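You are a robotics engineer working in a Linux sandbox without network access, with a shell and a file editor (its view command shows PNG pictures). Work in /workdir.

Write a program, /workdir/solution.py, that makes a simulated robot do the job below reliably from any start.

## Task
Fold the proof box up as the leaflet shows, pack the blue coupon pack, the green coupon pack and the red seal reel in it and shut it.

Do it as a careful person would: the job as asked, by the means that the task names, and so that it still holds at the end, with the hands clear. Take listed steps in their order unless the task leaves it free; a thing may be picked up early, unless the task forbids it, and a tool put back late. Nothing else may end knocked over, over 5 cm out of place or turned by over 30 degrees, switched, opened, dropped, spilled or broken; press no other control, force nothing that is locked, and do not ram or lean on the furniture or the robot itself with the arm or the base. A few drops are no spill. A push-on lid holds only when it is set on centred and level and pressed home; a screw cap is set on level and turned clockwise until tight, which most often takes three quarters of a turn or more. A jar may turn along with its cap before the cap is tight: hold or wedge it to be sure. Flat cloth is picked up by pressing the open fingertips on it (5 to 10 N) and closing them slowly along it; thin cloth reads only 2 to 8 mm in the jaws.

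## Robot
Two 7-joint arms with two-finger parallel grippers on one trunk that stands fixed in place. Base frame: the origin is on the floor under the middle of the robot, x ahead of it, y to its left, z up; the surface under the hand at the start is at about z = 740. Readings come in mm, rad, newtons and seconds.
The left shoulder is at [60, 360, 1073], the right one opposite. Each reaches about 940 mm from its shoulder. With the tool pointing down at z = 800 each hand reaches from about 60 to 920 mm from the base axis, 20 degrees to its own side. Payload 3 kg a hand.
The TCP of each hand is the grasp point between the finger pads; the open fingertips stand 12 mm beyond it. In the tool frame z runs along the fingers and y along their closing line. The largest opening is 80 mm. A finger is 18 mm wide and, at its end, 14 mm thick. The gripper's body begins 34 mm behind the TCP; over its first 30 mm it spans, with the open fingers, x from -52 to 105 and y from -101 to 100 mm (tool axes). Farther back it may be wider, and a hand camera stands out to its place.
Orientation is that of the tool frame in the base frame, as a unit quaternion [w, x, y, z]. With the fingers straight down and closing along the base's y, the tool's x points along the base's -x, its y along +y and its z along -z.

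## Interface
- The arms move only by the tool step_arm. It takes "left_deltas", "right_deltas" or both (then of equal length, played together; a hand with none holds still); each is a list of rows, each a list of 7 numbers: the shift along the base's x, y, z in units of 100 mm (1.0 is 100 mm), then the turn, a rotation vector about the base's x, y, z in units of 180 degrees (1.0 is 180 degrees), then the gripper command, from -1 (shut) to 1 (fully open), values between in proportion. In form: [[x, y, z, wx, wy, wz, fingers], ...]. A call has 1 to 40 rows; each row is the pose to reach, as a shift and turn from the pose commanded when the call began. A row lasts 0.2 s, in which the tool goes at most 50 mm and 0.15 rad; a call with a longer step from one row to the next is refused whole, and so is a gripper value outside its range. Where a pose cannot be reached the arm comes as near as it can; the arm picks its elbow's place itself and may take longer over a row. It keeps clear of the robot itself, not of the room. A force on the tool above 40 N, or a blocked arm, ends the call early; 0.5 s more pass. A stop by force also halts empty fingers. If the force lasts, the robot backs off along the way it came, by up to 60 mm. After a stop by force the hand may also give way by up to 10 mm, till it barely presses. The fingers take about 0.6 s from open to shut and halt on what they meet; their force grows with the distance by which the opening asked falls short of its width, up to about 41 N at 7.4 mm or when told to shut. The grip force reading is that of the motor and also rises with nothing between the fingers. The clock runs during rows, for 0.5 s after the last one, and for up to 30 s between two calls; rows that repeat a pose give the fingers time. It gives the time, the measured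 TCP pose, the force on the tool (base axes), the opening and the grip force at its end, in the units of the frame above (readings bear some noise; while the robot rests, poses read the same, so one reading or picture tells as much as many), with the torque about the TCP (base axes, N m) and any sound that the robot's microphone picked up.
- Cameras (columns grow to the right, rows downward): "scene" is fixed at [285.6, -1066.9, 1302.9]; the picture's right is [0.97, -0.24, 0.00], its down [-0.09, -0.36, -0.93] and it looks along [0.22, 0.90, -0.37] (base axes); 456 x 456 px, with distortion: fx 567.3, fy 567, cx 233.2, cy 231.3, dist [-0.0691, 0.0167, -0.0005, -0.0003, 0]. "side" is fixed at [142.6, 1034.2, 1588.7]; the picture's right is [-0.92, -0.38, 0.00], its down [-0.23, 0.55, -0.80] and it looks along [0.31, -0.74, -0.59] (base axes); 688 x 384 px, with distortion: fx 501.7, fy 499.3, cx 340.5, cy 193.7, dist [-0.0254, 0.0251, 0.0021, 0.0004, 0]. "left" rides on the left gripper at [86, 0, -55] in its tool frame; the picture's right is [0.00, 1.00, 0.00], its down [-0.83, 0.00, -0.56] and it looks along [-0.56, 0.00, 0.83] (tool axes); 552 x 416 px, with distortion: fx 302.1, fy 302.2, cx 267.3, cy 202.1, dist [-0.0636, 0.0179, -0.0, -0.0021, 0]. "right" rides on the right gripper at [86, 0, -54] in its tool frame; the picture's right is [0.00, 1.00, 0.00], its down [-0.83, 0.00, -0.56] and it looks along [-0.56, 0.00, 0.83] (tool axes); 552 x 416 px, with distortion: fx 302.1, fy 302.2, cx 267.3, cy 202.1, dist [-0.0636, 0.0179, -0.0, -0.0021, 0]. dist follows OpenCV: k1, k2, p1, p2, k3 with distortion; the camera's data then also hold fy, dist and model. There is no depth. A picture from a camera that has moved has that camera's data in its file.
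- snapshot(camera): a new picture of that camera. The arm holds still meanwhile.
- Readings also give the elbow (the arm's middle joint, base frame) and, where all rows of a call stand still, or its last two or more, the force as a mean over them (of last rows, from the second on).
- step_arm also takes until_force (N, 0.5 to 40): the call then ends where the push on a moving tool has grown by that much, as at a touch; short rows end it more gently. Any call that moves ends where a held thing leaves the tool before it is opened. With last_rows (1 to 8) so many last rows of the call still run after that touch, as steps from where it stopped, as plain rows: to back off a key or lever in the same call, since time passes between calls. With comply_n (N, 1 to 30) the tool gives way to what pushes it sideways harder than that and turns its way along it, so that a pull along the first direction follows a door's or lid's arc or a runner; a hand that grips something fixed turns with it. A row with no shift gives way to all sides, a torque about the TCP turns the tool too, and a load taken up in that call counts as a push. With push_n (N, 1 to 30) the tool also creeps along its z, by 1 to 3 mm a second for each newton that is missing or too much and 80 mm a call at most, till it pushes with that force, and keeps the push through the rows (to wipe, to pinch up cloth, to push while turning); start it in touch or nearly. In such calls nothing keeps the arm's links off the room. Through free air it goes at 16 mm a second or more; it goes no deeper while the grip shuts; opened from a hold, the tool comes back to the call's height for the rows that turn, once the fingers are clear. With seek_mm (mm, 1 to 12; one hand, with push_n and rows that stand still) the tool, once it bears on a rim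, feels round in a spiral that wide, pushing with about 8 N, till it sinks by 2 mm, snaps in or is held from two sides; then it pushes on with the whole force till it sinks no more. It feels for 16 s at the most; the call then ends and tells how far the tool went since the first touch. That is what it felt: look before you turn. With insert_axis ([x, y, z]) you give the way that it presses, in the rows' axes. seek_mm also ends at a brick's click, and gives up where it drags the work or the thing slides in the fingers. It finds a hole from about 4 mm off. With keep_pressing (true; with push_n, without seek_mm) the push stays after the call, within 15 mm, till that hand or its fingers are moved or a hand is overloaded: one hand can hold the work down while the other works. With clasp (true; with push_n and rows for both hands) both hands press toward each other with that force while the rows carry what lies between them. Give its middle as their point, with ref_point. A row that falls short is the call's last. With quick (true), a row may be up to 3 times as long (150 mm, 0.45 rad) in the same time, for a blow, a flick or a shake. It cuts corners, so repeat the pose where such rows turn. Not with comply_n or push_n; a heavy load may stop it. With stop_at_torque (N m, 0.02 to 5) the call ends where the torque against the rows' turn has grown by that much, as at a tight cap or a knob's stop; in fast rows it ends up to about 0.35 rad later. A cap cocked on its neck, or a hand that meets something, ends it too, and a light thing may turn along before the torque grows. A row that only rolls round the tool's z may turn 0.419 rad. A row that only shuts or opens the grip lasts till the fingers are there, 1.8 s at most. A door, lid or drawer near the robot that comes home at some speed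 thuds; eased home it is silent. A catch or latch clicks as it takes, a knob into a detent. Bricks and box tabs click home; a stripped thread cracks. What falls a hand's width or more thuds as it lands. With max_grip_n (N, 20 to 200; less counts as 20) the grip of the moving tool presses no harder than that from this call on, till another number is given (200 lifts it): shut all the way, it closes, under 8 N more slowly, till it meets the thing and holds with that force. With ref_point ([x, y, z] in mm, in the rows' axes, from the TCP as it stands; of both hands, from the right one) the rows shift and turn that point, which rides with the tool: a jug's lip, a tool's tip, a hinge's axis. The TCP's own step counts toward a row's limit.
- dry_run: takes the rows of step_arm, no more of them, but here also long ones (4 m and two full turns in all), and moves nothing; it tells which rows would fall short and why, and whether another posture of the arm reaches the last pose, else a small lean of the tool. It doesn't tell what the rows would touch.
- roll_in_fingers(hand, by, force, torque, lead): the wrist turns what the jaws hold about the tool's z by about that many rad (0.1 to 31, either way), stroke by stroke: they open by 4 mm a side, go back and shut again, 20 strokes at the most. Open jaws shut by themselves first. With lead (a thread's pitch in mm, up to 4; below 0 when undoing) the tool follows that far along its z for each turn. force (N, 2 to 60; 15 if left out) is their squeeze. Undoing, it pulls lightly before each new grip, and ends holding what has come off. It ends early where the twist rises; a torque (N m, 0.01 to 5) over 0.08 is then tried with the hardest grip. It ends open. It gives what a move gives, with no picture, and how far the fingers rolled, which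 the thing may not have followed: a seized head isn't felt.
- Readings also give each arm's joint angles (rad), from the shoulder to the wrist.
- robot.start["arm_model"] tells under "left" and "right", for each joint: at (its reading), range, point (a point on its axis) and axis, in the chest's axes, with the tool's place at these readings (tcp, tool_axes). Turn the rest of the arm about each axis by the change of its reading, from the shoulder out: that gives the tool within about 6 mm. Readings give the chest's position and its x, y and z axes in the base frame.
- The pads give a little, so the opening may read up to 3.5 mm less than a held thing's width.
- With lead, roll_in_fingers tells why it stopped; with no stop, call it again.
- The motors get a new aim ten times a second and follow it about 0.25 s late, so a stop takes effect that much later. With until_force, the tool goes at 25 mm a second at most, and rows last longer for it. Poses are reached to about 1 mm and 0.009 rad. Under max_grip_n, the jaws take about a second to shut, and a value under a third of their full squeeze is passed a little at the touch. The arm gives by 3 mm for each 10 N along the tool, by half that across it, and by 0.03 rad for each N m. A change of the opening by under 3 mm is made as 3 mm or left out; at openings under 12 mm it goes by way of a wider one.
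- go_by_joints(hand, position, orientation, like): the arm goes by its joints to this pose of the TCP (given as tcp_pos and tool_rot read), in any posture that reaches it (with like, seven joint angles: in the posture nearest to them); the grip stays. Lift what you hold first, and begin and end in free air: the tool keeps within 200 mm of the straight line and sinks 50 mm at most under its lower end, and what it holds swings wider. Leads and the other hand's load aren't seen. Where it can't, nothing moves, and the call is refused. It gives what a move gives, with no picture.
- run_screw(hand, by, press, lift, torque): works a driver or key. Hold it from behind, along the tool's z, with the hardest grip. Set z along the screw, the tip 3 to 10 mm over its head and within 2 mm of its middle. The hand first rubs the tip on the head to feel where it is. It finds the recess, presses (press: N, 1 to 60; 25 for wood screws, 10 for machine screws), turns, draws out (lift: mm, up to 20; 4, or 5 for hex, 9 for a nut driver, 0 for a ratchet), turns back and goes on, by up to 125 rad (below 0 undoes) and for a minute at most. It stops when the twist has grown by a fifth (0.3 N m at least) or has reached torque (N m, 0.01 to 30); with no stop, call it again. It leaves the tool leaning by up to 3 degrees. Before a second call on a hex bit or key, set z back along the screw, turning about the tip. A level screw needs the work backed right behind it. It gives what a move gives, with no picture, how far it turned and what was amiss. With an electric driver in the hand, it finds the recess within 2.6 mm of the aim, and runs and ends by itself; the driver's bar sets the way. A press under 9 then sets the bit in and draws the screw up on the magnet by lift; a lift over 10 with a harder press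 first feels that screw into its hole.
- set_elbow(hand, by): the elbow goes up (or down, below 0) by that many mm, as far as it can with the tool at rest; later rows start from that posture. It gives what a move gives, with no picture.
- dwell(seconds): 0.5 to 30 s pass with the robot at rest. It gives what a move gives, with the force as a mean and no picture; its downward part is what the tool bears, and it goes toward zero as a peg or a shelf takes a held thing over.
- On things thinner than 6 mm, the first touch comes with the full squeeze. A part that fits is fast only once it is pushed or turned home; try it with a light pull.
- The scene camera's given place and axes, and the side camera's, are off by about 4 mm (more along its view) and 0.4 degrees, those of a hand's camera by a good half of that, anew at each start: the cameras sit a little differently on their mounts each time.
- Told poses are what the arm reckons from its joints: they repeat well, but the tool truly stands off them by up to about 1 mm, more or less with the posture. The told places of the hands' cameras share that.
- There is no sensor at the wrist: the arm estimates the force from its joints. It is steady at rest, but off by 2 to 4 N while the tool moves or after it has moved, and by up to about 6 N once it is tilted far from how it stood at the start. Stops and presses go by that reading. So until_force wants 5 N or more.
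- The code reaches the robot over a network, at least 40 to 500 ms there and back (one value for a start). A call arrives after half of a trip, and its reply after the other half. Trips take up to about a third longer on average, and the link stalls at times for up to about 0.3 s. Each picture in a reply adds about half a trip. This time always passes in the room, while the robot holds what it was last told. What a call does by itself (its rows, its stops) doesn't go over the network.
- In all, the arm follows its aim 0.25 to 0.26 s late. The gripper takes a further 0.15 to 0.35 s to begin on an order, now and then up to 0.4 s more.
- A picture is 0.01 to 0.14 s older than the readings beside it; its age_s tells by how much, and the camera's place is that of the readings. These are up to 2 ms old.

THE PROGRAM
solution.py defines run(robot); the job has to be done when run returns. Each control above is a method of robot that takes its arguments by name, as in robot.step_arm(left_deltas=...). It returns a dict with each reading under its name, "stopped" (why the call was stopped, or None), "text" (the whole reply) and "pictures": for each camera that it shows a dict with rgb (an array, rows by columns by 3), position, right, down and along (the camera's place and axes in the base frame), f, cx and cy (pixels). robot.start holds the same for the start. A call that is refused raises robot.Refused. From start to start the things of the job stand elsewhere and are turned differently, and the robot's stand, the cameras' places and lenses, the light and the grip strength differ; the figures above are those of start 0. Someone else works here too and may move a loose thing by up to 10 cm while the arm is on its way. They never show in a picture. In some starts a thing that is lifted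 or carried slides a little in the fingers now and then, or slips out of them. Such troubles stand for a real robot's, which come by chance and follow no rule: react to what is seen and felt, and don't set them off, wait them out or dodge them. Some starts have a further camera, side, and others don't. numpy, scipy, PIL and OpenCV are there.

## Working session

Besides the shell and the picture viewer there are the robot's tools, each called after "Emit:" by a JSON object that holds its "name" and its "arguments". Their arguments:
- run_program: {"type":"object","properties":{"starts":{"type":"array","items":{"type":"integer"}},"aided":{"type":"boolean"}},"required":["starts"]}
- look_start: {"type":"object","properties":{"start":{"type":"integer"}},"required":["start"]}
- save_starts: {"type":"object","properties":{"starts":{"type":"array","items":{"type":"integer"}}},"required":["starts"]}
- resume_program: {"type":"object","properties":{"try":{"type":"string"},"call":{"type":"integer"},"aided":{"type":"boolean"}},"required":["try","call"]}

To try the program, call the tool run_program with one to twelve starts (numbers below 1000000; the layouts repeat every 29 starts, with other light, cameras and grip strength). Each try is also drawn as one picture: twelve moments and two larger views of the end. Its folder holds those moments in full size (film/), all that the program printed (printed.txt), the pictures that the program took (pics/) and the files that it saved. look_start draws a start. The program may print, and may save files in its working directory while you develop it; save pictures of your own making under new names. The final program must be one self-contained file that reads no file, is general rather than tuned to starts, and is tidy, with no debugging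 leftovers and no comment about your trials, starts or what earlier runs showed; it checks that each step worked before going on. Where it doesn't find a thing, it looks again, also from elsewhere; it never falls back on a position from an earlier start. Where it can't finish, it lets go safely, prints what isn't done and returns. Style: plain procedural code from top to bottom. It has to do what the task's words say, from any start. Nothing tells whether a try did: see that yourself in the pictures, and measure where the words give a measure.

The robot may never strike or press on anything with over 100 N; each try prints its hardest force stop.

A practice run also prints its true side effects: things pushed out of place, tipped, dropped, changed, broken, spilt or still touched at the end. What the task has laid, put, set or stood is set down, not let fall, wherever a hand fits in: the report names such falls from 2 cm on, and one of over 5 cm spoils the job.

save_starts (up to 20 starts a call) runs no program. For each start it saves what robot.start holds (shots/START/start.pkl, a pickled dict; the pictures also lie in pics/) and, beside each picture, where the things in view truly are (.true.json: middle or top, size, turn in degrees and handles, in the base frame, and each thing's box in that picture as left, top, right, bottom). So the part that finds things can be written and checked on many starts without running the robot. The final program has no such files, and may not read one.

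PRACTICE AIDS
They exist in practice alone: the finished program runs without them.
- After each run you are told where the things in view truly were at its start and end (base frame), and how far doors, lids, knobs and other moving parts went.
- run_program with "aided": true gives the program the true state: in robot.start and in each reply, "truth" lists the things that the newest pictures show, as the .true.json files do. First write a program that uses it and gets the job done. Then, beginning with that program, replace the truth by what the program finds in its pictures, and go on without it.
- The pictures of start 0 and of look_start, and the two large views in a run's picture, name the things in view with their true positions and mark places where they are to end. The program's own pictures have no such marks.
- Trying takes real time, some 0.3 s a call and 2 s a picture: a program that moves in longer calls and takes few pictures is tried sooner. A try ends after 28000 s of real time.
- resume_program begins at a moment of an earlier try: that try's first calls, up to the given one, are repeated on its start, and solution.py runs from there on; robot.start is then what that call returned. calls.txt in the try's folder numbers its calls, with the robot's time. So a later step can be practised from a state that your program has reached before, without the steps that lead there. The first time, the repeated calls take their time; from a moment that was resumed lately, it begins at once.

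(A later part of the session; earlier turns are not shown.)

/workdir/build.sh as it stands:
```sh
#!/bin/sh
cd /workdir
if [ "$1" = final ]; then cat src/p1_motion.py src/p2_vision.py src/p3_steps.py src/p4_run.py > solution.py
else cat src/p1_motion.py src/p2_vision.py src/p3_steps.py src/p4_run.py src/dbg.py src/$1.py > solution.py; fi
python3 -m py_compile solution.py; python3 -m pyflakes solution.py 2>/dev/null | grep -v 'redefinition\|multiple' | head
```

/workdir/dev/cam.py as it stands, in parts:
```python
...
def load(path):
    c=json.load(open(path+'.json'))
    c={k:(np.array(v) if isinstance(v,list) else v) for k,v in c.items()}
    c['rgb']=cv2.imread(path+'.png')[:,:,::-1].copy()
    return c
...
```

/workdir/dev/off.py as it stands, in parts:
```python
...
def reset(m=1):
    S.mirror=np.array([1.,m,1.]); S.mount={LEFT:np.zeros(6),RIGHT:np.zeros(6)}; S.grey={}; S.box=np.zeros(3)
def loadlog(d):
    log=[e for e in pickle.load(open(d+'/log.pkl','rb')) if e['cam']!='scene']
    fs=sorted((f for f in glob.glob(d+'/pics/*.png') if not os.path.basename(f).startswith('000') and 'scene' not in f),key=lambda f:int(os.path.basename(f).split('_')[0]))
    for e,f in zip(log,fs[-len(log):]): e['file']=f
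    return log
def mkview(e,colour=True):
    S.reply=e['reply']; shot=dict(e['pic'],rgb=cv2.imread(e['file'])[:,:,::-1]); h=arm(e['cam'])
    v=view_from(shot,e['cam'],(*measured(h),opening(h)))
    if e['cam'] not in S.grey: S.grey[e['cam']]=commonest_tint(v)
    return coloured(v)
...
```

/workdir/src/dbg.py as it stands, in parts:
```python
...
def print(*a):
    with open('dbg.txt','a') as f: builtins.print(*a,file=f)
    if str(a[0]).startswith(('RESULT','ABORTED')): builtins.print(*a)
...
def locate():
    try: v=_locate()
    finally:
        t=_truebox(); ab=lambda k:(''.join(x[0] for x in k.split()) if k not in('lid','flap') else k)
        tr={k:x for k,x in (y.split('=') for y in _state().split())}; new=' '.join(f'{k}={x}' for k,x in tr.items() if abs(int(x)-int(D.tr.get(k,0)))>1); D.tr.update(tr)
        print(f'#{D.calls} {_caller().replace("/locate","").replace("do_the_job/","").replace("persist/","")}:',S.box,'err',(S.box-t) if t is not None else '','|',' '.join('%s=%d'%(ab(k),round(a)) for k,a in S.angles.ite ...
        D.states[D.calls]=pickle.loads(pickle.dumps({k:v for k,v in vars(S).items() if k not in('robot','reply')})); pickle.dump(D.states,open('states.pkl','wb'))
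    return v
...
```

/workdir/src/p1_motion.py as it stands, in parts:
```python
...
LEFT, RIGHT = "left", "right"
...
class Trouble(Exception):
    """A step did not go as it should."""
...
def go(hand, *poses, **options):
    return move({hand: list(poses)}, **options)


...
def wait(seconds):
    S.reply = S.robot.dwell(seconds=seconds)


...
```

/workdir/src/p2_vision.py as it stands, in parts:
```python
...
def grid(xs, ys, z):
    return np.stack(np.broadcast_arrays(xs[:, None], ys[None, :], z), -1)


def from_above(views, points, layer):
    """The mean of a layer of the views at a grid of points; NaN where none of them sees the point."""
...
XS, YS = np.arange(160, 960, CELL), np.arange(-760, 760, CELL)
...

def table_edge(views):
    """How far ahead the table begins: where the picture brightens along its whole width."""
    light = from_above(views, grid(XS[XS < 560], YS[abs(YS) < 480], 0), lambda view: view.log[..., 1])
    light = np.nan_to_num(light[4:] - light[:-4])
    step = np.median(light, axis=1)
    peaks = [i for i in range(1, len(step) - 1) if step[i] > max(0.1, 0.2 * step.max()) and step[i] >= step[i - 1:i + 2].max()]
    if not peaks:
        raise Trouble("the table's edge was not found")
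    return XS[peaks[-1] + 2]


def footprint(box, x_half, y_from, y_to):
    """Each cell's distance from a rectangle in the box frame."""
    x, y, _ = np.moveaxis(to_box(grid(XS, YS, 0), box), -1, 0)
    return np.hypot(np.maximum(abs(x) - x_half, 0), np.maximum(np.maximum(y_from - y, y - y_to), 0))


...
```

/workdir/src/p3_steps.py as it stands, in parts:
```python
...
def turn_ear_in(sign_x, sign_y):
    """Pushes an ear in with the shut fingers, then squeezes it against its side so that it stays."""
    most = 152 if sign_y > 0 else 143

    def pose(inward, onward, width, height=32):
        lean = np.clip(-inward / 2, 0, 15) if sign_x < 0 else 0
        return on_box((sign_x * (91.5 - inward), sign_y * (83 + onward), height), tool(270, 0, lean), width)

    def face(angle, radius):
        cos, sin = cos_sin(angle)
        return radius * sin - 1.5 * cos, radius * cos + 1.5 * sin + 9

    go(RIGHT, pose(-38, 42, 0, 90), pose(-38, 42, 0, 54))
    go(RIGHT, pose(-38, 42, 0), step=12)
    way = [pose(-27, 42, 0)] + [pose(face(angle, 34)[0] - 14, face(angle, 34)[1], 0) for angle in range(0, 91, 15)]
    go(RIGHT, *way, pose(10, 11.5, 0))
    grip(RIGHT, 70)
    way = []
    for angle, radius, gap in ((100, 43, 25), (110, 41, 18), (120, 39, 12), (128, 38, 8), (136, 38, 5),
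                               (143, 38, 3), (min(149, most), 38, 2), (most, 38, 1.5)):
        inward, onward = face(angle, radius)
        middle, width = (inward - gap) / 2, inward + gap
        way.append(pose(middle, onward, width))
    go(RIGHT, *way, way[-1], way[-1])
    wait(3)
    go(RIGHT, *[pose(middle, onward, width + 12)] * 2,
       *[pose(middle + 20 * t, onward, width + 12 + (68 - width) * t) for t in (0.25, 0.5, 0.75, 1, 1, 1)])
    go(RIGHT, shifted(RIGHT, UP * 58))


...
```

View /workdir/dev/a.png

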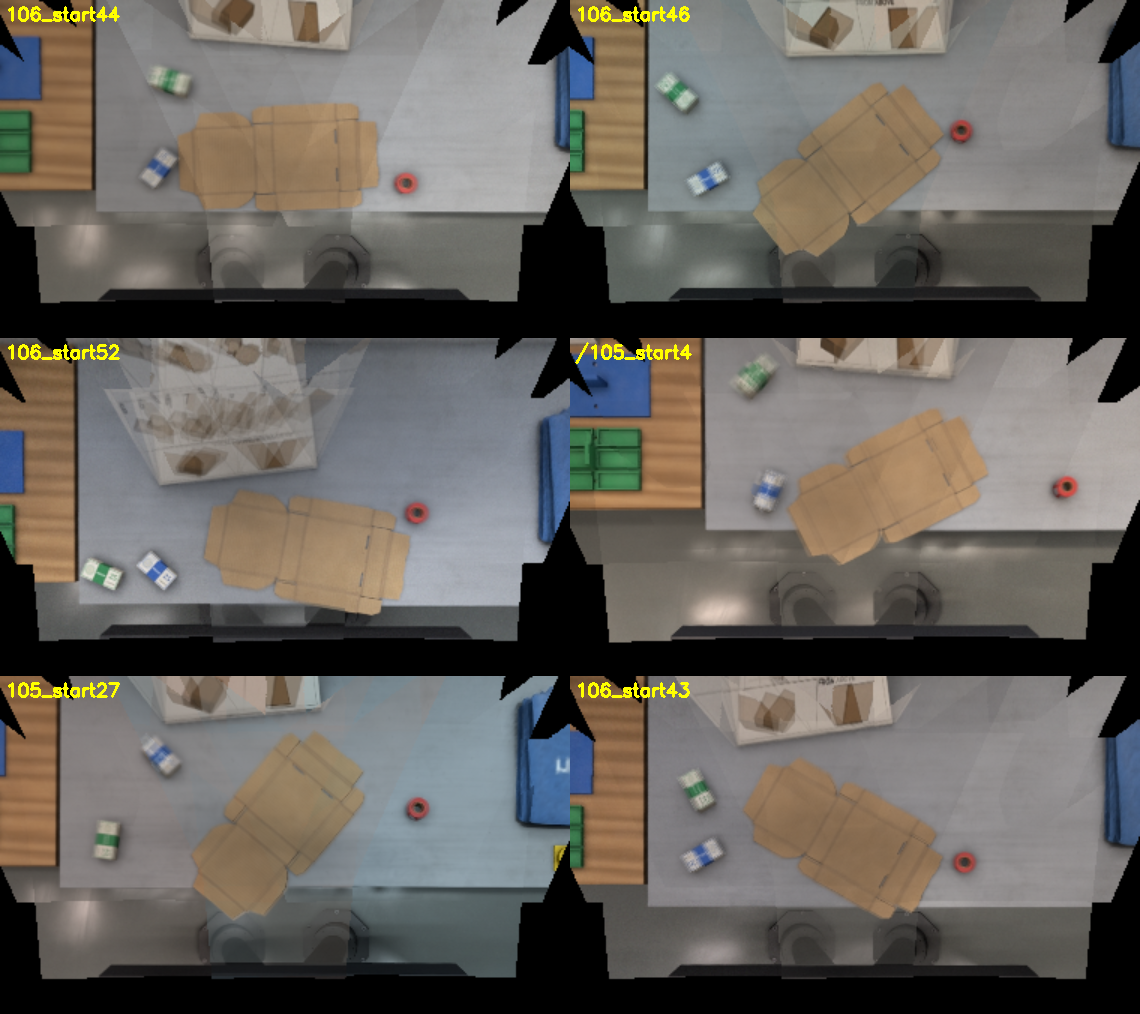

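```bash
cd /workdir; cat > dev/t_edge.py <<'E'
exec(open('/workdir/dev/off.py').read())
def profile(views):
    xs=np.arange(210,560,2.0)
    points=grid(xs,YS[abs(YS)<480],0)
    light=np.hstack([from_above([v],points,lambda v:np.where(v.card>0.3,np.nan,v.log[...,2])) for v in views])
    step=np.nanmedian(light[8:]-light[:-8],axis=1)
    return xs[4:-4],step
seen=set()
for d in sorted(glob.glob('/workdir/runs/10[5-9]_start*'))+sorted(glob.glob('/workdir/runs/091_start*'))+sorted(glob.glob('/workdir/runs/074_start*'))+sorted(glob.glob('/workdir/runs/066_start*')):
    s=d.split('start')[1]
    if s in seen: continue
    seen.add(s)
    log=loadlog(d); reset()
    views=[mkview(e) for e in log[:6]]
    xs,step=profile(views); i=np.nanargmax(step); rest=np.where(abs(xs-xs[i])>16,step,0); j=np.nanargmax(rest)
    print(s,int(s)%29,int(xs[i]),round(float(step[i]),2),'next',int(xs[j]),round(float(rest[j]),2))
E
python3 dev/t_edge.py 2>&1 | grep -v Warn
```

```text
0 0 398 0.57 next 296 0.12
1 1 244 0.56 next 392 0.02
19 19 344 0.48 next 306 0.05
2 2 298 0.66 next 276 0.02
20 20 298 0.88 next 390 0.02
26 26 446 0.66 next 372 0.05
27 27 396 0.5 next 294 0.09
4 4 448 0.9 next 374 0.08
5 5 396 0.48 next 296 0.06
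6 6 400 0.58 next 296 0.07
8 8 246 0.74 next 422 0.02
9 9 292 0.94 next 274 0.07
32 3 446 0.68 next 370 0.06
39 10 340 0.63 next 302 0.03
40 11 396 0.79 next 298 0.05
41 12 400 0.57 next 294 0.15
43 14 346 0.46 next 300 0.06
44 15 398 0.43 next 296 0.05
46 17 398 0.56 next 294 0.07
50 21 296 0.55 next 472 0.02
51 22 298 0.56 next 496 0.03
52 23 248 0.72 next 374 0.01
53 24 342 0.55 next 302 0.07
57 28 296 0.58 next 496 0.03
13 13 346 0.79 next 306 0.05
16 16 346 0.69 next 302 0.08
18 18 446 0.88 next 370 0.07
25 25 296 0.81 next 278 0.02
3 3 444 0.86 next 372 0.06
7 7 342 0.52 next 302 0.04
12 12 400 0.42 next 356 0.04
23 23 244 0.85 next 376 0.01
10 10 344 0.52 next 550 0.03
```

```bash
cd /workdir; python3 - <<'E'
import re
p='src/p2_vision.py'; s=open(p).read()
a=s.index('def table_edge'); b=s.index('def footprint')
s=s[:a]+'''def table_edge(views):
    """How far ahead the table begins: where the pictures brighten along their whole width, from floor to top."""
    xs = np.arange(210, 560, 2.0)
    points = grid(xs, YS[abs(YS) < 480], 0)
    light = np.hstack([from_above([view], points, lambda v: np.where(v.card > 0.3, np.nan, v.log[..., 2])) for view in views])
    step = np.ma.median(np.ma.masked_invalid(light[8:] - light[:-8]), axis=1).filled(0)
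    if step.max() < 0.15:
        raise Trouble("the table's edge was not found")
    return xs[step.argmax() + 4]


'''+s[b:]
open(p,'w').write(s)
E
ls runs/106_start40/pics | tr '\n' ' '; python3 dev/m.py 2 1.1 106_40:c227,c228,c427,c428,c431,c437
```

```text
000_left.json 000_left.png 000_right.json 000_right.png 000_scene.json 000_scene.png 000_side.json 000_side.png 002_left.json 002_left.png 003_right.json 003_right.png 005_left.json 005_left.png 006_right.json 006_right.png 009_left.json 009_left.png 010_right.json 010_right.png 012_left.json 012_left.png 013_right.json 013_right.png 017_right.json 017_right.png 019_right.json 019_right.png 042_left.json 042_left.png 043_right.json 043_right.png 046_left.json 046_left.png 047_right.json 047_right.png 049_left.json 049_left.png 050_right.json 050_right.png 052_left.json 052_left.png 054_right.json 054_right.png 057_left.json 057_left.png 058_right.json 058_right.png 096_left.json 096_left.png 097_right.json 097_right.png 131_left.json 131_left.png 132_right.json 132_right.png 180_left.json 180_left.png 181_right.json 181_right.png 211_left.json 211_left.png 212_right.json 212_right.png 240_left.json 240_left.png 241_right.json 241_right.png 264_left.json 264_left.png 265_right.json 265_right.png 281_left.json 281_left.png 282_right.json 282_right.png 315_left.json 315_left.png 316_right.json 316_right.png 326_left.json 326_left.png 327_right.json 327_right.png 357_left.json 357_left.png 358_right.json 358_right.png 387_left.json 387_left.png 388_right.json 388_right.png 390_left.json 390_left.png 391_right.json 391_right.png 394_left.json 394_left.png 396_left.json 396_left.png 409_left.json 409_left.png 413_left.json 413_left.png 414_right.json 414_right.png 417_left.json 417_left.png 418_right.json 418_right.png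 422_left.json 422_left.png 424_left.json 424_left.png 437_left.json 437_left.png 441_left.json 441_left.png 442_right.json 442_right.png 444_left.json 444_left.png 445_right.json 445_right.png 448_right.json 448_right.png 450_right.json 450_right.png 462_right.json 462_right.png 465_left.json 465_left.png 466_right.json 466_right.png 476_left.json 476_left.png 477_right.json 477_right.png 481_scene.json 481_scene.png 488_left.json 488_left.png 489_right.json 489_right.png 499_left.json 499_left.png 500_right.json 500_right.png 503_scene.json 503_scene.png 510_left.json 510_left.png 511_right.json 511_right.png 521_left.json 521_left.png 522_right.json 522_right.png 525_scene.json 525_scene.png 532_left.json 532_left.png 533_right.json 533_right.png (458, 1214, 3) 1
```

View /workdir/dev/a.png

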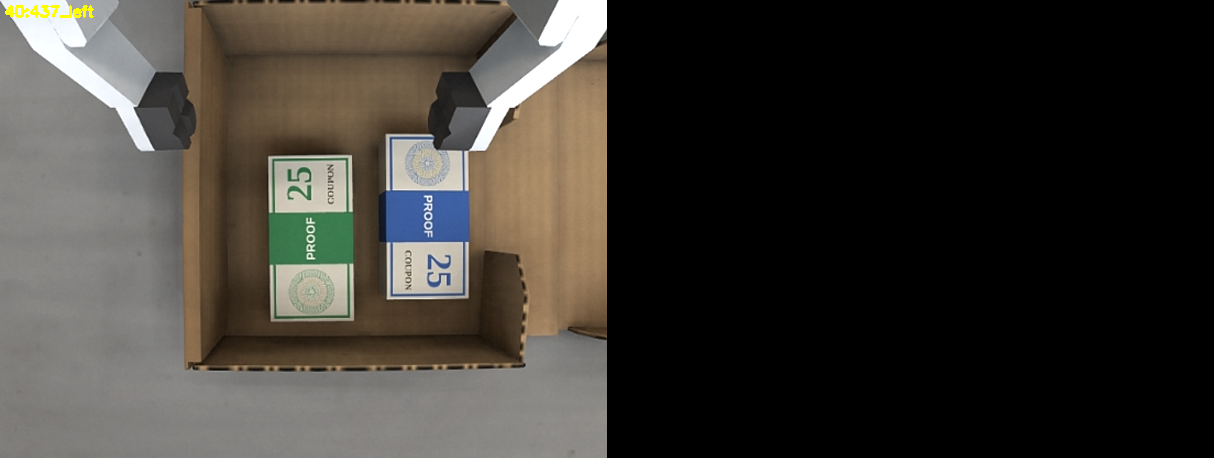

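```bash
cd /workdir; python3 dev/m.py 2 1.1 106_40:c264,c265,c476,c477,c481,c488
```

```text
(1506, 1214, 3) 6
```

View /workdir/dev/a.png

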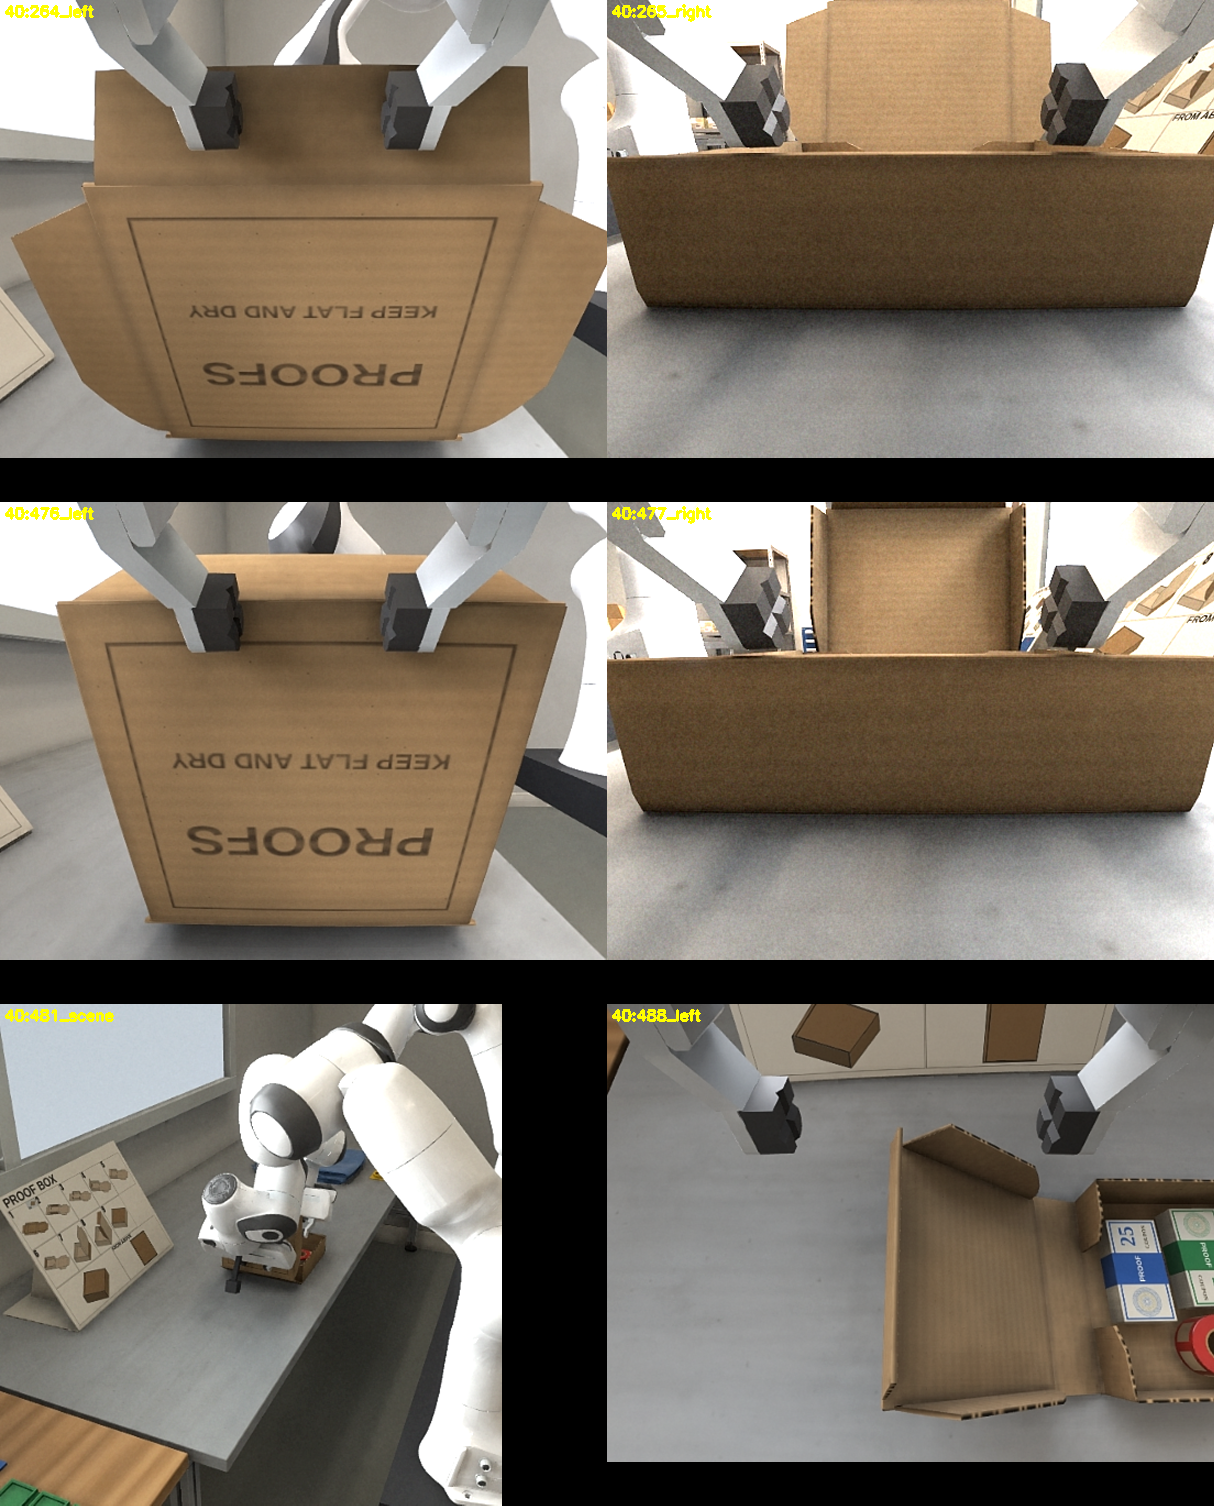

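```bash
cd /workdir; cat > dev/t_ear.py <<'E'
import pickle,glob,sys,re
for d in sorted(sum([glob.glob('runs/%s_start*'%r) for r in sys.argv[1:]],[])):
    L=pickle.load(open(d+'/log.pkl','rb')); cur={}; out=[]; prev=''
    for e in L:
        for t in e['truth'] or []:
            n=t['name'].replace('proof box ','')
            if n in ('left back ear','right back ear'): cur[n[0]]=round(t['now'],1)
        w=e['who']
        if 'back_wall_seen' in w and 'back_wall_seen' not in prev: out.append(str(before))
        if 'back_wall_seen' not in w: before=(cur.get('l'),cur.get('r'))
        prev=w
    bw=re.findall(r'back_wall_seen (\d+) true (\S+) (\S+)',open(d+'/dbg.txt').read())
    print(d[5:],*out,[f'{b}/{c}' for a,b,c in bw])
E
python3 dev/t_ear.py 105 106
```

```text
105_start0 (87.7, 88.4) (87.6, 88.9) ['55/20.3', '90/19.0', '53/16.1', '82/22.2']
105_start1 (-11.6, 87.1) (88.1, 87.7) ['50/22.5', '82/21.2', '53/16.8', '82/22.7']
105_start19 (-10.8, 87.4) (88.3, 88.0) ['50/24.4', '90/23.4', '53/16.7', '82/23.6']
105_start2 (89.1, 87.6) (89.0, 88.2) ['51/26.9', '82/26.1', '51/15.9', '82/21.6']
105_start20 (-13.2, 87.0) (88.7, 87.5) ['50/20.8', '90/19.0', '53/16.1', '82/22.1']
105_start26 (86.7, 86.2) (86.6, 86.7) ['41/37.2', '76/38.6', '50/19.6', '76/26.7']
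105_start27 (89.3, 86.3) (89.2, 86.8) ['60/14.3', '90/12.8', '51/15.4', '82/21.1']
105_start4 (-11.5, 87.5) (88.0, 88.0) ['46/29.2', '82/28.9', '51/16.4', '82/23.1']
105_start5 (88.8, 89.0) (88.7, 89.6) ['55/28.7', '90/28.4', '51/17.5', '82/23.9']
105_start6 (-11.2, 86.9) (87.8, 87.4) ['50/28.1', '90/27.1', '51/16.5', '82/22.6']
105_start8 (-10.2, 87.9) (87.6, 88.6) ['50/26.5', '82/25.8', '51/17.1', '82/22.5']
105_start9 (88.6, 83.9) (88.5, 84.7) ['58/21.0', '81.4/19.7', '51/16.3', '82/23.0']
106_start32 (-12.0, 87.1) (87.0, 87.5) ['46/26.5', '82/25.7', '53/16.5', '82/22.1']
106_start39 (87.3, 89.4) (87.9, 89.2) ['50/24.0', '82/22.9', '53/15.9', '82/21.4']
106_start40 (-12.0, 86.7) (87.2, 86.6) (87.2, 86.6) (87.2, 86.6) ['35/45.5', '23/53.7', '31/44.9', '31/43.6']
106_start41 (-9.1, 87.4) (88.5, 87.8) ['51/27.9', '90/27.5', '51/16.8', '82/22.4']
106_start43 (-8.7, 87.4) (88.1, 87.7) ['48/23.5', '82/21.6', '53/16.2', '82/22.5']
106_start44 (88.1, 87.2) (87.9, 87.7) ['51/25.7', '82/24.9', '53/16.0', '82/21.6']
106_start46 []
106_start50 (87.0, 87.1) (87.0, 87.7) ['53/20.3', '90/19.0', '53/16.2', '82/22.4']
106_start51 (-9.8, 86.9) (87.7, 87.5) ['58/16.1', '90/14.7', '51/16.5', '82/21.8']
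106_start52 (-12.3, 88.1) (86.7, 88.6) ['48/23.0', '82/21.6', '53/16.5', '82/22.6']
106_start53 (-10.4, 87.4) (88.0, 88.1) ['51/24.7', '90/23.8', '51/16.6', '82/22.3']
106_start57 (88.3, 87.3) (88.3, 87.9) ['51/21.1', '82/19.5', '53/16.6', '82/22.4']
```

```bash
cd /workdir; python3 - <<'E'
p='src/p3_steps.py'; s=open(p).read()
s=s.replace('''    """Pushes an ear in with the shut fingers, then squeezes it against its side so that it stays."""
    most = 152 if sign_y > 0 else 143
''','''    """Pushes an ear in with the shut fingers, then squeezes it against its side so that it stays.

    A back ear has to stay a little past square, or its lower edge wedges the back wall.
    """
    squeeze = [(100, 43, 25), (110, 41, 18), (120, 39, 12), (128, 38, 8), (136, 38, 5), (143, 38, 3)]
    squeeze += [(149, 38, 2), (155, 38, 1.5), (160, 38, 1.5)] if sign_y > 0 else [(143, 38, 2), (143, 38, 1.5)]
''')
s=s.replace('''    for angle, radius, gap in ((100, 43, 25), (110, 41, 18), (120, 39, 12), (128, 38, 8), (136, 38, 5),
                               (143, 38, 3), (min(149, most), 38, 2), (most, 38, 1.5)):
''','''    for angle, radius, gap in squeeze:
''')
s=s.replace('''    go(RIGHT, *way, way[-1], way[-1])
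    wait(3)
''','''    go(RIGHT, *way, way[-1], way[-1])
    wait(5 if sign_y > 0 else 3)
''')
open(p,'w').write(s)
E
./build.sh t2; grep -H -B1 "set_down stopped\|slipped out" runs/*/dbg.txt runs/*/printed.txt | grep -v "^--" | sed 's/the commanded pose.*(\x27/(/; s/err.*//; s/persist\///' | cut -c1-200; grep -H "has moved\|not where it was" runs/*/dbg.txt runs/*/printed.txt | cut -c1-150
```

```text
runs/091_start16/dbg.txt-  #16 sight blue [685.7 260.4] 54 
runs/091_start16/dbg.txt:  #24 [38] park/set_down stopped in row 3 (left hand): the held thing left the tool; (l', [740.0, 271.0, 789.0], [-0.7, -2.6, 0.7])
runs/091_start26/dbg.txt-  #32 sight red  [ 596.7 -348.9] 0 
runs/091_start26/dbg.txt:  #38 [52] park/set_down stopped in row 2 (right hand): the held thing left the tool; (r', [596.0, -349.0, 788.0], [0.1, 0.1, -0.5])
runs/091_start4/dbg.txt-  #391 sight red  [ 555.4 -555.6] 0 
runs/091_start4/dbg.txt:  #398 [770] pack/set_down stopped in row 6 (right hand): the held thing left the tool; (r', [544.0, -406.0, 826.0], [3.9, 1.2, -0.7])
runs/105_start2/dbg.txt-  #391 sight red  [ 589. -455.] 0 
runs/105_start2/dbg.txt:  #397 [699] pack/set_down stopped in row 3 (right hand): the held thing left the tool; (r', [589.0, -455.0, 827.0], [2.0, -0.2, -1.5])
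runs/105_start27/dbg.txt-  #360 sight blue [735.3 324.8] 44 
runs/105_start27/dbg.txt:  #367 [626] pack/set_down stopped in row 3 (left hand): the held thing left the tool; (l', [735.0, 326.0, 826.0], [0.2, -1.1, 0.6])
runs/105_start27/dbg.txt-  #419 sight gree [518.2 464.6] -8 
runs/105_start27/dbg.txt:  #426 [716] pack/set_down stopped in row 5 (left hand): the held thing left the tool; (l', [535.0, 333.0, 828.0], [-0.6, -0.4, 0.7])
runs/105_start4/dbg.txt-  #395 sight red  [ 555.6 -556. ] 0 
runs/105_start4/dbg.txt:  #402 [786] pack/set_down stopped in row 5 (right hand): the held thing left the tool; (r', [546.0, -419.0, 826.0], [3.7, 1.5, 0.1])
runs/066_start10/printed.txt-  #39 sight gree [ 600.9 -392.5] 18 
runs/066_start10/printed.txt:  #45 [65] park/set_down stopped in row 2 (left hand): the held thing left the tool; (l', [601.0, 392.0, 788.0], [0.8, -1.2, -0.5])
runs/074_start12/printed.txt-  #366 sight gree [809.3 260. ] 40 
runs/074_start12/printed.txt:  #374 [596] pack/set_down stopped in row 12 (left hand): the held thing left the tool; (l', [627.0, -11.0, 839.0], [-1.2, 2.0, 1.1])
runs/074_start12/printed.txt-  #399 sight gree [655.6  33.2] 17 
runs/074_start12/printed.txt:  #406 [635] pack/set_down stopped in row 4 (left hand): the held thing left the tool; (l', [656.0, 33.0, 836.0], [-1.6, -0.9, -0.7])
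runs/091_start1/dbg.txt:park red seal reel: the red seal reel has moved
runs/091_start18/dbg.txt:park red seal reel: the red seal reel has moved
runs/105_start20/dbg.txt:park green coupon pack: the green coupon pack has moved
runs/105_start9/dbg.txt:pack green coupon pack: the green coupon pack has moved
runs/106_start51/dbg.txt:pack blue coupon pack: the blue coupon pack is not where it was
runs/106_start51/dbg.txt:pack green coupon pack: the green coupon pack has moved
runs/106_start52/dbg.txt:pack green coupon pack: the green coupon pack has moved
runs/106_start57/dbg.txt:pack blue coupon pack: the blue coupon pack is not where it was
runs/071_start17/printed.txt:park red seal reel: the red seal reel has moved
runs/074_start27/printed.txt:pack green coupon pack: the green coupon pack is not where it was
```

Emit:
{"name": "run_program", "arguments": {"starts": [40,46,55,38], "aided": true}}

```text
start 40: the program ran to its end; ended at 717 s after 445 calls; force stops 1, the hardest at 40 N; side effects: none; picture: runs/107_start40/film.png
truly, at the start (base frame, mm): proof box middle [628.0, -116.0, 741.0], turned 0.0 degrees; blue coupon pack middle [494.0, 314.0, 750.0], turned -9.0 degrees; proof box inside top [628.0, -114.0, 743.0], turned 0.0 degrees; green coupon pack middle [624.0, 422.0, 750.0], turned 106.0 degrees; red seal reel middle [526.0, -359.0, 751.0], turned -50.0 degrees; proof box left lid wing middle [523.0, 104.0, 741.0], turned to 0.0 degrees (shut 90.0, open 0.0); proof box lid flap middle [629.0, 202.0, 741.0], turned to 0.0 degrees (shut 90.0, open 0.0); proof box lid middle [628.0, 101.0, 741.0], turned to 0.0 degrees (shut 90.0, open 0.0); proof box wall top middle [627.0, -254.0, 741.0], turned to -0.0 degrees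 (shut 90.0, open 0.0); proof box front wall middle [628.0, -226.0, 741.0], turned to -0.0 degrees (shut 90.0, open 0.0); proof box inner wall middle [627.0, -281.0, 741.0], turned to 0.0 degrees (shut 90.0, open 0.0); proof box left front ear middle [512.0, -228.0, 741.0], turned to -0.0 degrees (shut 90.0, open 0.0); proof box left back ear middle [513.0, -5.0, 741.0], turned to 0.0 degrees (shut 90.0, open 0.0); proof box left side middle [512.0, -115.0, 741.0], turned to 0.0 degrees (shut 90.0, open 0.0); proof box right front ear middle [743.0, -228.0, 741.0], turned to -0.0 degrees (shut 90.0, open 0.0); proof box back wall middle [628.0, -5.0, 741.0], turned to -0.0 degrees (shut 90.0, open 0.0)
truly, at the end (base frame, mm): proof box middle [567.0, -114.0, 741.0], turned 0.0 degrees; blue coupon pack middle [583.0, -70.0, 753.0], turned 0.0 degrees; proof box inside top [567.0, -112.0, 743.0], turned 0.0 degrees; green coupon pack middle [595.0, -140.0, 753.0], turned -179.0 degrees; red seal reel middle [514.0, -132.0, 754.0], turned -50.0 degrees; proof box wall top middle [568.0, -197.0, 790.0], turned to 88.2 degrees (shut 90.0, open 0.0); proof box lid middle [567.0, -107.0, 789.0], turned to 92.7 degrees (shut 90.0, open 0.0); proof box lid flap middle [568.0, -189.0, 770.0], turned to 86.9 degrees (shut 90.0, open 0.0); proof box inner wall middle [568.0, -194.0, 766.0], turned to 91.0 degrees (shut 90.0, open 0.0); proof box front wall middle [568.0, -201.0, 766.0], turned to 89.4 degrees (shut 90.0, open 0.0); proof box right front ear middle [631.0, -197.0, 766.0], turned to 89.6 degrees (shut 90.0, open 0.0); proof box right lid wing middle [655.0, -109.0, 771.0], turned to 88.7 degrees (shut 90.0, open 0.0); proof box left front ear middle [505.0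, -198.0, 766.0], turned to 89.6 degrees (shut 90.0, open 0.0); proof box right side middle [659.0, -113.0, 766.0], turned to 89.2 degrees (shut 90.0, open 0.0); proof box left lid wing middle [480.0, -110.0, 771.0], turned to 88.3 degrees (shut 90.0, open 0.0); proof box left side middle [476.0, -114.0, 766.0], turned to 89.2 degrees (shut 90.0, open 0.0)
truly, parts that move: proof box left lid wing turns from 90 (shut) to 0 (open) degrees: 0 at the start, 0 to 151.2 on the way, 88.3 at the end; proof box lid flap turns from 90 (shut) to 0 (open) degrees: 0 at the start, 0 to 117.8 on the way, 86.9 at the end; proof box lid turns from 90 (shut) to 0 (open) degrees: 0 at the start, -0.2 to 92.7 on the way, 92.7 at the end; proof box wall top turns from 90 (shut) to 0 (open) degrees: -0 at the start, -0 to 97.4 on the way, 88.2 at the end; proof box front wall turns from 90 (shut) to 0 (open) degrees: -0 at the start, -0 to 91.4 on the way, 89.4 at the end; proof box inner wall turns from 90 (shut) to 0 (open) degrees: 0 at the start, 0 to 107.9 on the way, 91 at the end; proof box left front ear turns from 90 (shut) to 0 (open) degrees: -0 at the start, -24.4 to 144.1 on the way, 89.6 at the end; proof box left back ear turns from 90 (shut) to 0 (open) degrees: 0 at the start, -24.4 to 160.8 on the way, 89.4 at the end
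RESULT None

start 46: the program ran to its end; ended at 762 s after 458 calls; force stops 0; side effects: none; picture: runs/107_start46/film.png
truly, at the start (base frame, mm): proof box middle [546.0, -36.0, 741.0], turned 39.0 degrees; blue coupon pack middle [479.0, 384.0, 750.0], turned -60.0 degrees; proof box inside top [545.0, -34.0, 743.0], turned 39.0 degrees; green coupon pack middle [701.0, 464.0, 750.0], turned 48.0 degrees; red seal reel middle [600.0, -280.0, 751.0], turned 174.0 degrees; proof box left side middle [456.0, -108.0, 741.0], turned to 0.0 degrees (shut 90.0, open 0.0); proof box front wall middle [615.0, -122.0, 741.0], turned to -0.0 degrees (shut 90.0, open 0.0); proof box left front ear middle [526.0, -196.0, 741.0], turned to -0.0 degrees (shut 90.0, open 0.0); proof box wall top middle [633.0, -143.0, 741.0], turned to -0.0 degrees (shut 90.0, open 0.0); proof box inner wall middle [649.0, -164.0, 741.0], turned to -0.0 degrees (shut 90.0, open 0.0); proof box back wall middle [476.0, 51.0, 741.0], turned to -0.0 degrees (shut 90.0, open 0.0); proof box left back ear middle [387.0, -22.0, 741.0], turned to 0.0 degrees (shut 90.0, open 0.0); proof box right side middle [636.0, 37.0, 741.0], turned to 0.0 degrees (shut 90.0, open 0.0); proof box right front ear middle [706.0, -51.0, 741.0], turned to -0.0 degrees (shut 90.0, open 0.0); proof box right back ear middle [567.0, 123.0, 741.0], turned to 0.0 degrees (shut 90.0, open 0.0); proof box lid middle [410.0, 133.0, 741.0], turned to -0.0 degrees (shut 90.0, open 0.0)
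truly, at the end (base frame, mm): proof box middle [565.0, -113.0, 741.0], turned 1.0 degrees; blue coupon pack middle [581.0, -70.0, 753.0], turned 2.0 degrees; proof box inside top [565.0, -111.0, 743.0], turned 1.0 degrees; red seal reel middle [515.0, -133.0, 754.0], turned 174.0 degrees; proof box wall top middle [566.0, -197.0, 790.0], turned to 88.4 degrees (shut 90.0, open 0.0); proof box lid middle [565.0, -106.0, 789.0], turned to 92.6 degrees (shut 90.0, open 0.0); proof box lid flap middle [566.0, -188.0, 770.0], turned to 87.0 degrees (shut 90.0, open 0.0); proof box inner wall middle [566.0, -193.0, 766.0], turned to 90.8 degrees (shut 90.0, open 0.0); proof box front wall middle [566.0, -200.0, 766.0], turned to 89.4 degrees (shut 90.0, open 0.0); proof box right front ear middle [629.0, -196.0, 766.0], turned to 89.6 degrees (shut 90.0, open 0.0); proof box right lid wing middle [652.0, -108.0, 771.0], turned to 88.8 degrees (shut 90.0, open 0.0); proof box left front ear middle [503.0, -197.0, 766.0], turned to 89.6 degrees (shut 90.0, open 0.0); proof box right side middle [657.0, -112.0, 766.0], turned to 89.2 degrees (shut 90.0, open 0.0); proof box left lid wing middle [478.0, -110.0, 771.0], turned to 88.6 degrees (shut 90.0, open 0.0); proof box left side middle [473.0, -114.0, 766.0], turned to 89.2 degrees (shut 90.0, open 0.0); proof box back wall middle [564.0, -25.0, 766.0], turned to 87.3 degrees (shut 90.0, open 0.0)
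truly, parts that move: proof box left side turns from 90 (shut) to 0 (open) degrees: 0 at the start, 0 to 145.4 on the way, 89.2 at the end; proof box front wall turns from 90 (shut) to 0 (open) degrees: -0 at the start, -0 to 91.4 on the way, 89.4 at the end; proof box left front ear turns from 90 (shut) to 0 (open) degrees: -0 at the start, -25.9 to 143.7 on the way, 89.6 at the end; proof box wall top turns from 90 (shut) to 0 (open) degrees: -0 at the start, -0 to 97 on the way, 88.4 at the end; proof box inner wall turns from 90 (shut) to 0 (open) degrees: -0 at the start, -0 to 108.4 on the way, 90.8 at the end; proof box back wall turns from 90 (shut) to 0 (open) degrees: -0 at the start, -0.6 to 90.5 on the way, 87.3 at the end; proof box left back ear turns from 90 (shut) to 0 (open) degrees: 0 at the start, -25.9 to 161.9 on the way, 89.4 at the end; proof box right side turns from 90 (shut) to 0 (open) degrees: 0 at the start, 0 to 145.5 on the way, 89.2 at the end
RESULT None

start 55: the program ran to its end; ended at 829 s after 472 calls; force stops 0; side effects: none; picture: runs/107_start55/film.png
truly, at the start (base frame, mm): proof box middle [654.0, -23.0, 741.0], turned 2.0 degrees; blue coupon pack middle [647.0, 390.0, 750.0], turned -117.0 degrees; proof box inside top [654.0, -22.0, 743.0], turned 2.0 degrees; green coupon pack middle [755.0, 368.0, 750.0], turned 123.0 degrees; red seal reel middle [597.0, -346.0, 751.0], turned 148.0 degrees; proof box left lid wing middle [542.0, 193.0, 741.0], turned to 0.0 degrees (shut 90.0, open 0.0); proof box left front ear middle [541.0, -139.0, 741.0], turned to -0.0 degrees (shut 90.0, open 0.0); proof box left side middle [538.0, -26.0, 741.0], turned to 0.0 degrees (shut 90.0, open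 0.0); proof box front wall middle [657.0, -134.0, 741.0], turned to -0.0 degrees (shut 90.0, open 0.0); proof box wall top middle [657.0, -162.0, 741.0], turned to -0.0 degrees (shut 90.0, open 0.0); proof box inner wall middle [658.0, -188.0, 741.0], turned to 0.0 degrees (shut 90.0, open 0.0); proof box left back ear middle [536.0, 84.0, 741.0], turned to 0.0 degrees (shut 90.0, open 0.0); proof box lid flap middle [645.0, 294.0, 741.0], turned to 0.0 degrees (shut 90.0, open 0.0); proof box lid middle [648.0, 193.0, 741.0], turned to 0.0 degrees (shut 90.0, open 0.0); proof box right front ear middle [772.0, -133.0, 741.0], turned to -0.0 degrees (shut 90.0, open 0.0); proof box back wall middle [651.0, 87.0, 741.0], turned to -0.0 degrees (shut 90.0, open 0.0)
truly, at the end (base frame, mm): proof box middle [580.0, -113.0, 741.0], turned -1.0 degrees; blue coupon pack middle [596.0, -72.0, 753.0], turned 179.0 degrees; proof box inside top [580.0, -111.0, 743.0], turned -1.0 degrees; green coupon pack middle [605.0, -142.0, 753.0], turned 179.0 degrees; red seal reel middle [526.0, -130.0, 754.0], turned 149.0 degrees; proof box wall top middle [579.0, -196.0, 790.0], turned to 88.5 degrees (shut 90.0, open 0.0); proof box lid middle [580.0, -106.0, 790.0], turned to 92.3 degrees (shut 90.0, open 0.0); proof box lid flap middle [579.0, -188.0, 771.0], turned to 87.2 degrees (shut 90.0, open 0.0); proof box inner wall middle [579.0, -192.0, 766.0], turned to 90.7 degrees (shut 90.0, open 0.0); proof box front wall middle [578.0, -200.0, 766.0], turned to 89.4 degrees (shut 90.0, open 0.0); proof box right front ear middle [641.0, -197.0, 766.0], turned to 89.6 degrees (shut 90.0, open 0.0); proof box right lid wing middle [667.0, -110.0, 771.0], turned to 88.9 degrees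 (shut 90.0, open 0.0); proof box left front ear middle [516.0, -195.0, 766.0], turned to 89.6 degrees (shut 90.0, open 0.0); proof box right side middle [672.0, -114.0, 766.0], turned to 89.2 degrees (shut 90.0, open 0.0); proof box left lid wing middle [492.0, -107.0, 771.0], turned to 87.7 degrees (shut 90.0, open 0.0); proof box left side middle [488.0, -111.0, 766.0], turned to 89.2 degrees (shut 90.0, open 0.0)
truly, parts that move: proof box left lid wing turns from 90 (shut) to 0 (open) degrees: 0 at the start, 0 to 149.2 on the way, 87.7 at the end; proof box left front ear turns from 90 (shut) to 0 (open) degrees: -0 at the start, -19.3 to 144.9 on the way, 89.6 at the end; proof box left side turns from 90 (shut) to 0 (open) degrees: 0 at the start, 0 to 143 on the way, 89.2 at the end; proof box front wall turns from 90 (shut) to 0 (open) degrees: -0 at the start, -0 to 91.2 on the way, 89.4 at the end; proof box wall top turns from 90 (shut) to 0 (open) degrees: -0 at the start, -0 to 97.5 on the way, 88.5 at the end; proof box inner wall turns from 90 (shut) to 0 (open) degrees: 0 at the start, 0 to 110.5 on the way, 90.7 at the end; proof box left back ear turns from 90 (shut) to 0 (open) degrees: 0 at the start, -19.3 to 160.6 on the way, 89.4 at the end; proof box lid flap turns from 90 (shut) to 0 (open) degrees: 0 at the start, 0 to 118.3 on the way, 87.2 at the end
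RESULT None

start 38: the program ran to its end; ended at 943 s after 583 calls; force stops 3, the hardest at 56 N; side effects: none; picture: runs/107_start38/film.png
truly, at the start (base frame, mm): proof box middle [449.0, -12.0, 741.0], turned -20.0 degrees; blue coupon pack middle [780.0, 338.0, 750.0], turned -168.0 degrees; proof box inside top [449.0, -10.0, 743.0], turned -20.0 degrees; green coupon pack middle [512.0, 357.0, 750.0], turned -8.0 degrees; red seal reel middle [530.0, -259.0, 751.0], turned -112.0 degrees; proof box lid flap middle [558.0, 286.0, 741.0], turned to 0.0 degrees (shut 90.0, open 0.0); proof box left lid wing middle [425.0, 230.0, 741.0], turned to 0.0 degrees (shut 90.0, open 0.0); proof box lid middle [523.0, 191.0, 741.0], turned to 0.0 degrees (shut 90.0, open 0.0); proof box right front ear middle [519.0, -157.0, 741.0], turned to -0.0 degrees (shut 90.0, open 0.0); proof box right side middle [558.0, -52.0, 741.0], turned to 0.0 degrees (shut 90.0, open 0.0); proof box left back ear middle [378.0, 131.0, 741.0], turned to 0.0 degrees (shut 90.0, open 0.0); proof box front wall middle [411.0, -116.0, 741.0], turned to -0.0 degrees (shut 90.0, open 0.0); proof box wall top middle [401.0, -142.0, 741.0], turned to -0.0 degrees (shut 90.0, open 0.0); leaflet middle [800.0, 2.0, 873.0], turned -80.0 degrees; proof box right lid wing middle [624.0, 158.0, 741.0], turned to 0.0 degrees (shut 90.0, open 0.0); proof box back wall middle [487.0, 92.0, 741.0], turned to -0.0 degrees (shut 90.0, open 0.0)
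truly, at the end (base frame, mm): proof box middle [477.0, -332.0, 741.0], turned -1.0 degrees; blue coupon pack middle [497.0, -277.0, 753.0], turned -180.0 degrees; proof box inside top [477.0, -330.0, 743.0], turned -1.0 degrees; green coupon pack middle [505.0, -350.0, 753.0], turned -1.0 degrees; red seal reel middle [424.0, -343.0, 754.0], turned -112.0 degrees; proof box lid flap middle [479.0, -125.0, 897.0], turned to 67.6 degrees (shut 90.0, open 0.0); proof box lid middle [479.0, -155.0, 811.0], turned to 58.8 degrees (shut 90.0, open 0.0); proof box right lid wing middle [571.0, -170.0, 823.0], turned to 73.9 degrees (shut 90.0, open 0.0); proof box wall top middle [476.0, -416.0, 790.0], turned to 87.8 degrees (shut 90.0, open 0.0); proof box left lid wing middle [387.0, -168.0, 823.0], turned to 73.8 degrees (shut 90.0, open 0.0); proof box right side middle [569.0, -333.0, 766.0], turned to 89.1 degrees (shut 90.0, open 0.0); proof box right back ear middle [550.0, -232.0, 766.0], turned to 48.4 degrees (shut 90.0, open 0.0); proof box inner wall middle [476.0, -412.0, 766.0], turned to 91.3 degrees (shut 90.0, open 0.0); proof box left side middle [385.0, -331.0, 766.0], turned to 89.1 degrees (shut 90.0, open 0.0); proof box front wall middle [476.0, -419.0, 766.0], turned to 89.4 degrees (shut 90.0, open 0.0); proof box right front ear middle [539.0, -416.0, 766.0], turned to 89.6 degrees (shut 90.0, open 0.0)
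truly, parts that move: proof box lid flap turns from 90 (shut) to 0 (open) degrees: 0 at the start, 0 to 122.9 on the way, 67.6 at the end; proof box left lid wing turns from 90 (shut) to 0 (open) degrees: 0 at the start, 0 to 151.7 on the way, 73.8 at the end; proof box lid turns from 90 (shut) to 0 (open) degrees: 0 at the start, -0.1 to 109.8 on the way, 58.8 at the end; proof box right front ear turns from 90 (shut) to 0 (open) degrees: -0 at the start, -25.5 to 142.8 on the way, 89.6 at the end; proof box right side turns from 90 (shut) to 0 (open) degrees: 0 at the start, 0 to 145.3 on the way, 89.1 at the end; proof box left back ear turns from 90 (shut) to 0 (open) degrees: 0 at the start, -22.3 to 91 on the way, 46.5 at the end; proof box front wall turns from 90 (shut) to 0 (open) degrees: -0 at the start, -0 to 92 on the way, 89.4 at the end; proof box wall top turns from 90 (shut) to 0 (open) degrees: -0 at the start, -0 to 97.3 on the way, 87.8 at the end
RESULT the lid is not shut
```

```bash
cd /workdir; python3 dev/t_ear.py 107; sed -n 3,30p runs/107_start38/dbg.txt | cut -c1-330; grep -n "limit" runs/107_start40/dbg.txt | cut -c1-200
```

```text
107_start38 (45.9, 47.9) (45.9, 47.9) (45.7, 47.7) (45.7, 47.7) (45.7, 47.7) ['4/69.7', '5/67.7', '4/71.3', '4/74.0', '4/74.9']
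107_start40 (93.8, 92.8) (93.7, 92.7) ['51/27.1', '90/26.2', '51/16.4', '82/22.1']
107_start46 (94.3, 90.1) (94.2, 90.0) ['51/22.7', '82/21.3', '53/16.8', '82/22.1']
107_start55 (94.6, 92.3) (93.7, 92.2) ['51/21.2', '90/19.9', '53/16.4', '82/22.7']
  #15 sight gree [513.2 356.2] -8 err (array([ 1.2, -0.8]), 750, 0)
  #30 sight red  [ 530.5 -258.9] 0 err (array([0.5, 0.1]), 751, -68)
#52 slide_box: [ 483.  -118.1   -0.7] err [ 0.2 -0.3 -0.1] |  | TRUE 
#65 calibrate_cameras: [ 482.7 -118.3   -0.8] err [-0.1 -0.6 -0.2] |  | TRUE 
  #94 go_by_joints left 
#96 fold_side/fold_lengthwise: [ 484.5 -117.7   -1.1] err [ 0.2 -0.3 -0.2] | ns=86 | TRUE lbe=-9 lfe=-9 ls=85
#125 fold_side/fold_lengthwise: [ 484.1 -119.    -1.3] err [ 0.5 -0.7 -0.1] | ns=86 fs=87 | TRUE rbe=-11 rfe=-11 rs=86
#167 fold_ears: [ 485.1 -118.9   -1.1] err [ 0.5 -0.8 -0. ] | ns=87 fs=88 | TRUE lbe=46 lfe=82 rbe=46 rfe=82
#185 fold_ears: [ 485.1 -118.8   -1.1] err [ 0.5 -1.  -0.1] | ns=87 fs=88 | TRUE rbe=48
#213 raise_front: [ 485.1 -118.4   -1.5] err [ 0.1 -0.5 -0.3] | fw=19 ns=85 fs=86 | TRUE fw=18 rs=85
  #231 [376] persist/roll_front/latch stopped in row 10 (right hand): the force on the tool changed by as much as was asked; the commanded heard: click, click ('r', [483.0, -201.0, 757.0], [-0.1, 0.6, 1.0])
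  #238 go_by_joints right 
#240 roll_front: [ 485.3 -119.2   -2. ] err [ 0.6 -1.1 -0.1] |  | TRUE fw=89 iw=91 lfe=90 ls=89 rfe=90 rs=89 wt=88
  #263 back_wall_seen 15 true 4 69.7
  #264 [418] persist/fold_back_wall/swing_back_wall_up stopped in row 3 (left hand): the force on the tool passed its limit at 47 N (the readings are from  ('l', [493.0, 64.0, 947.0], [-0.6, -1.2, 2.9])
fold back wall: stopped in row 3 (left hand): the force on the tool passed its limit at 47 N (the readings are from after the stop); the commanded pose is now the measured one
  TROUBLE 264 [('fold_back_wall', 1187), ('swing_back_wall_up', 1166), ('go', 176), ('move', 171)]
  #272 go_by_joints left 
#287 persist: [ 482.4 -176.2   -2.7] err [ 0.3 -1.5  0. ] | bw=0 lid=25 | TRUE lid=27 lf=16
#297 slide_box: [ 479.3 -108.4   -0.4] err [ 0.7 -1.  -0.1] | bw=-3 lid=10 | TRUE lid=5 lf=11
  #308 back_wall_seen 15 true 5 67.7
  #321 go_by_joints left 
#323 fold_back_wall: [ 480.9 -107.2   -0.8] err [ 0.3 -1.8  0.2] | bw=1 lid=8 | TRUE lid=11 lf=50
  #352 go_by_joints right 
#354 fold_wing/fold_lengthwise: [ 483.  -107.7   -0.2] err [ 0.3 -1.8  0.4] | bw=9 lid=-8 nw=98 | TRUE llw=89 lid=6
#383 fold_wing/fold_lengthwise: [ 483.  -106.2   -0.1] err [ 0.4 -1.8  0.2] | bw=2 lid=0 nw=97 fw=88 | TRUE rlw=90
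  #413 go_by_joints left 
#415 fold_flap: [ 483.9 -106.3    0.5] err [ 0.3 -2.2  0.6] | bw=3 lid=3 flap=68 nw=97 fw=92 | TRUE lf=68
11:  #198 [318] persist/roll_front/latch stopped in row 11 (right hand): the force on the tool passed its limit at 40 N (the readings are fro ('r', [559.0, -197.0, 759.0], [-2.1, 0.7, 3.9])
```

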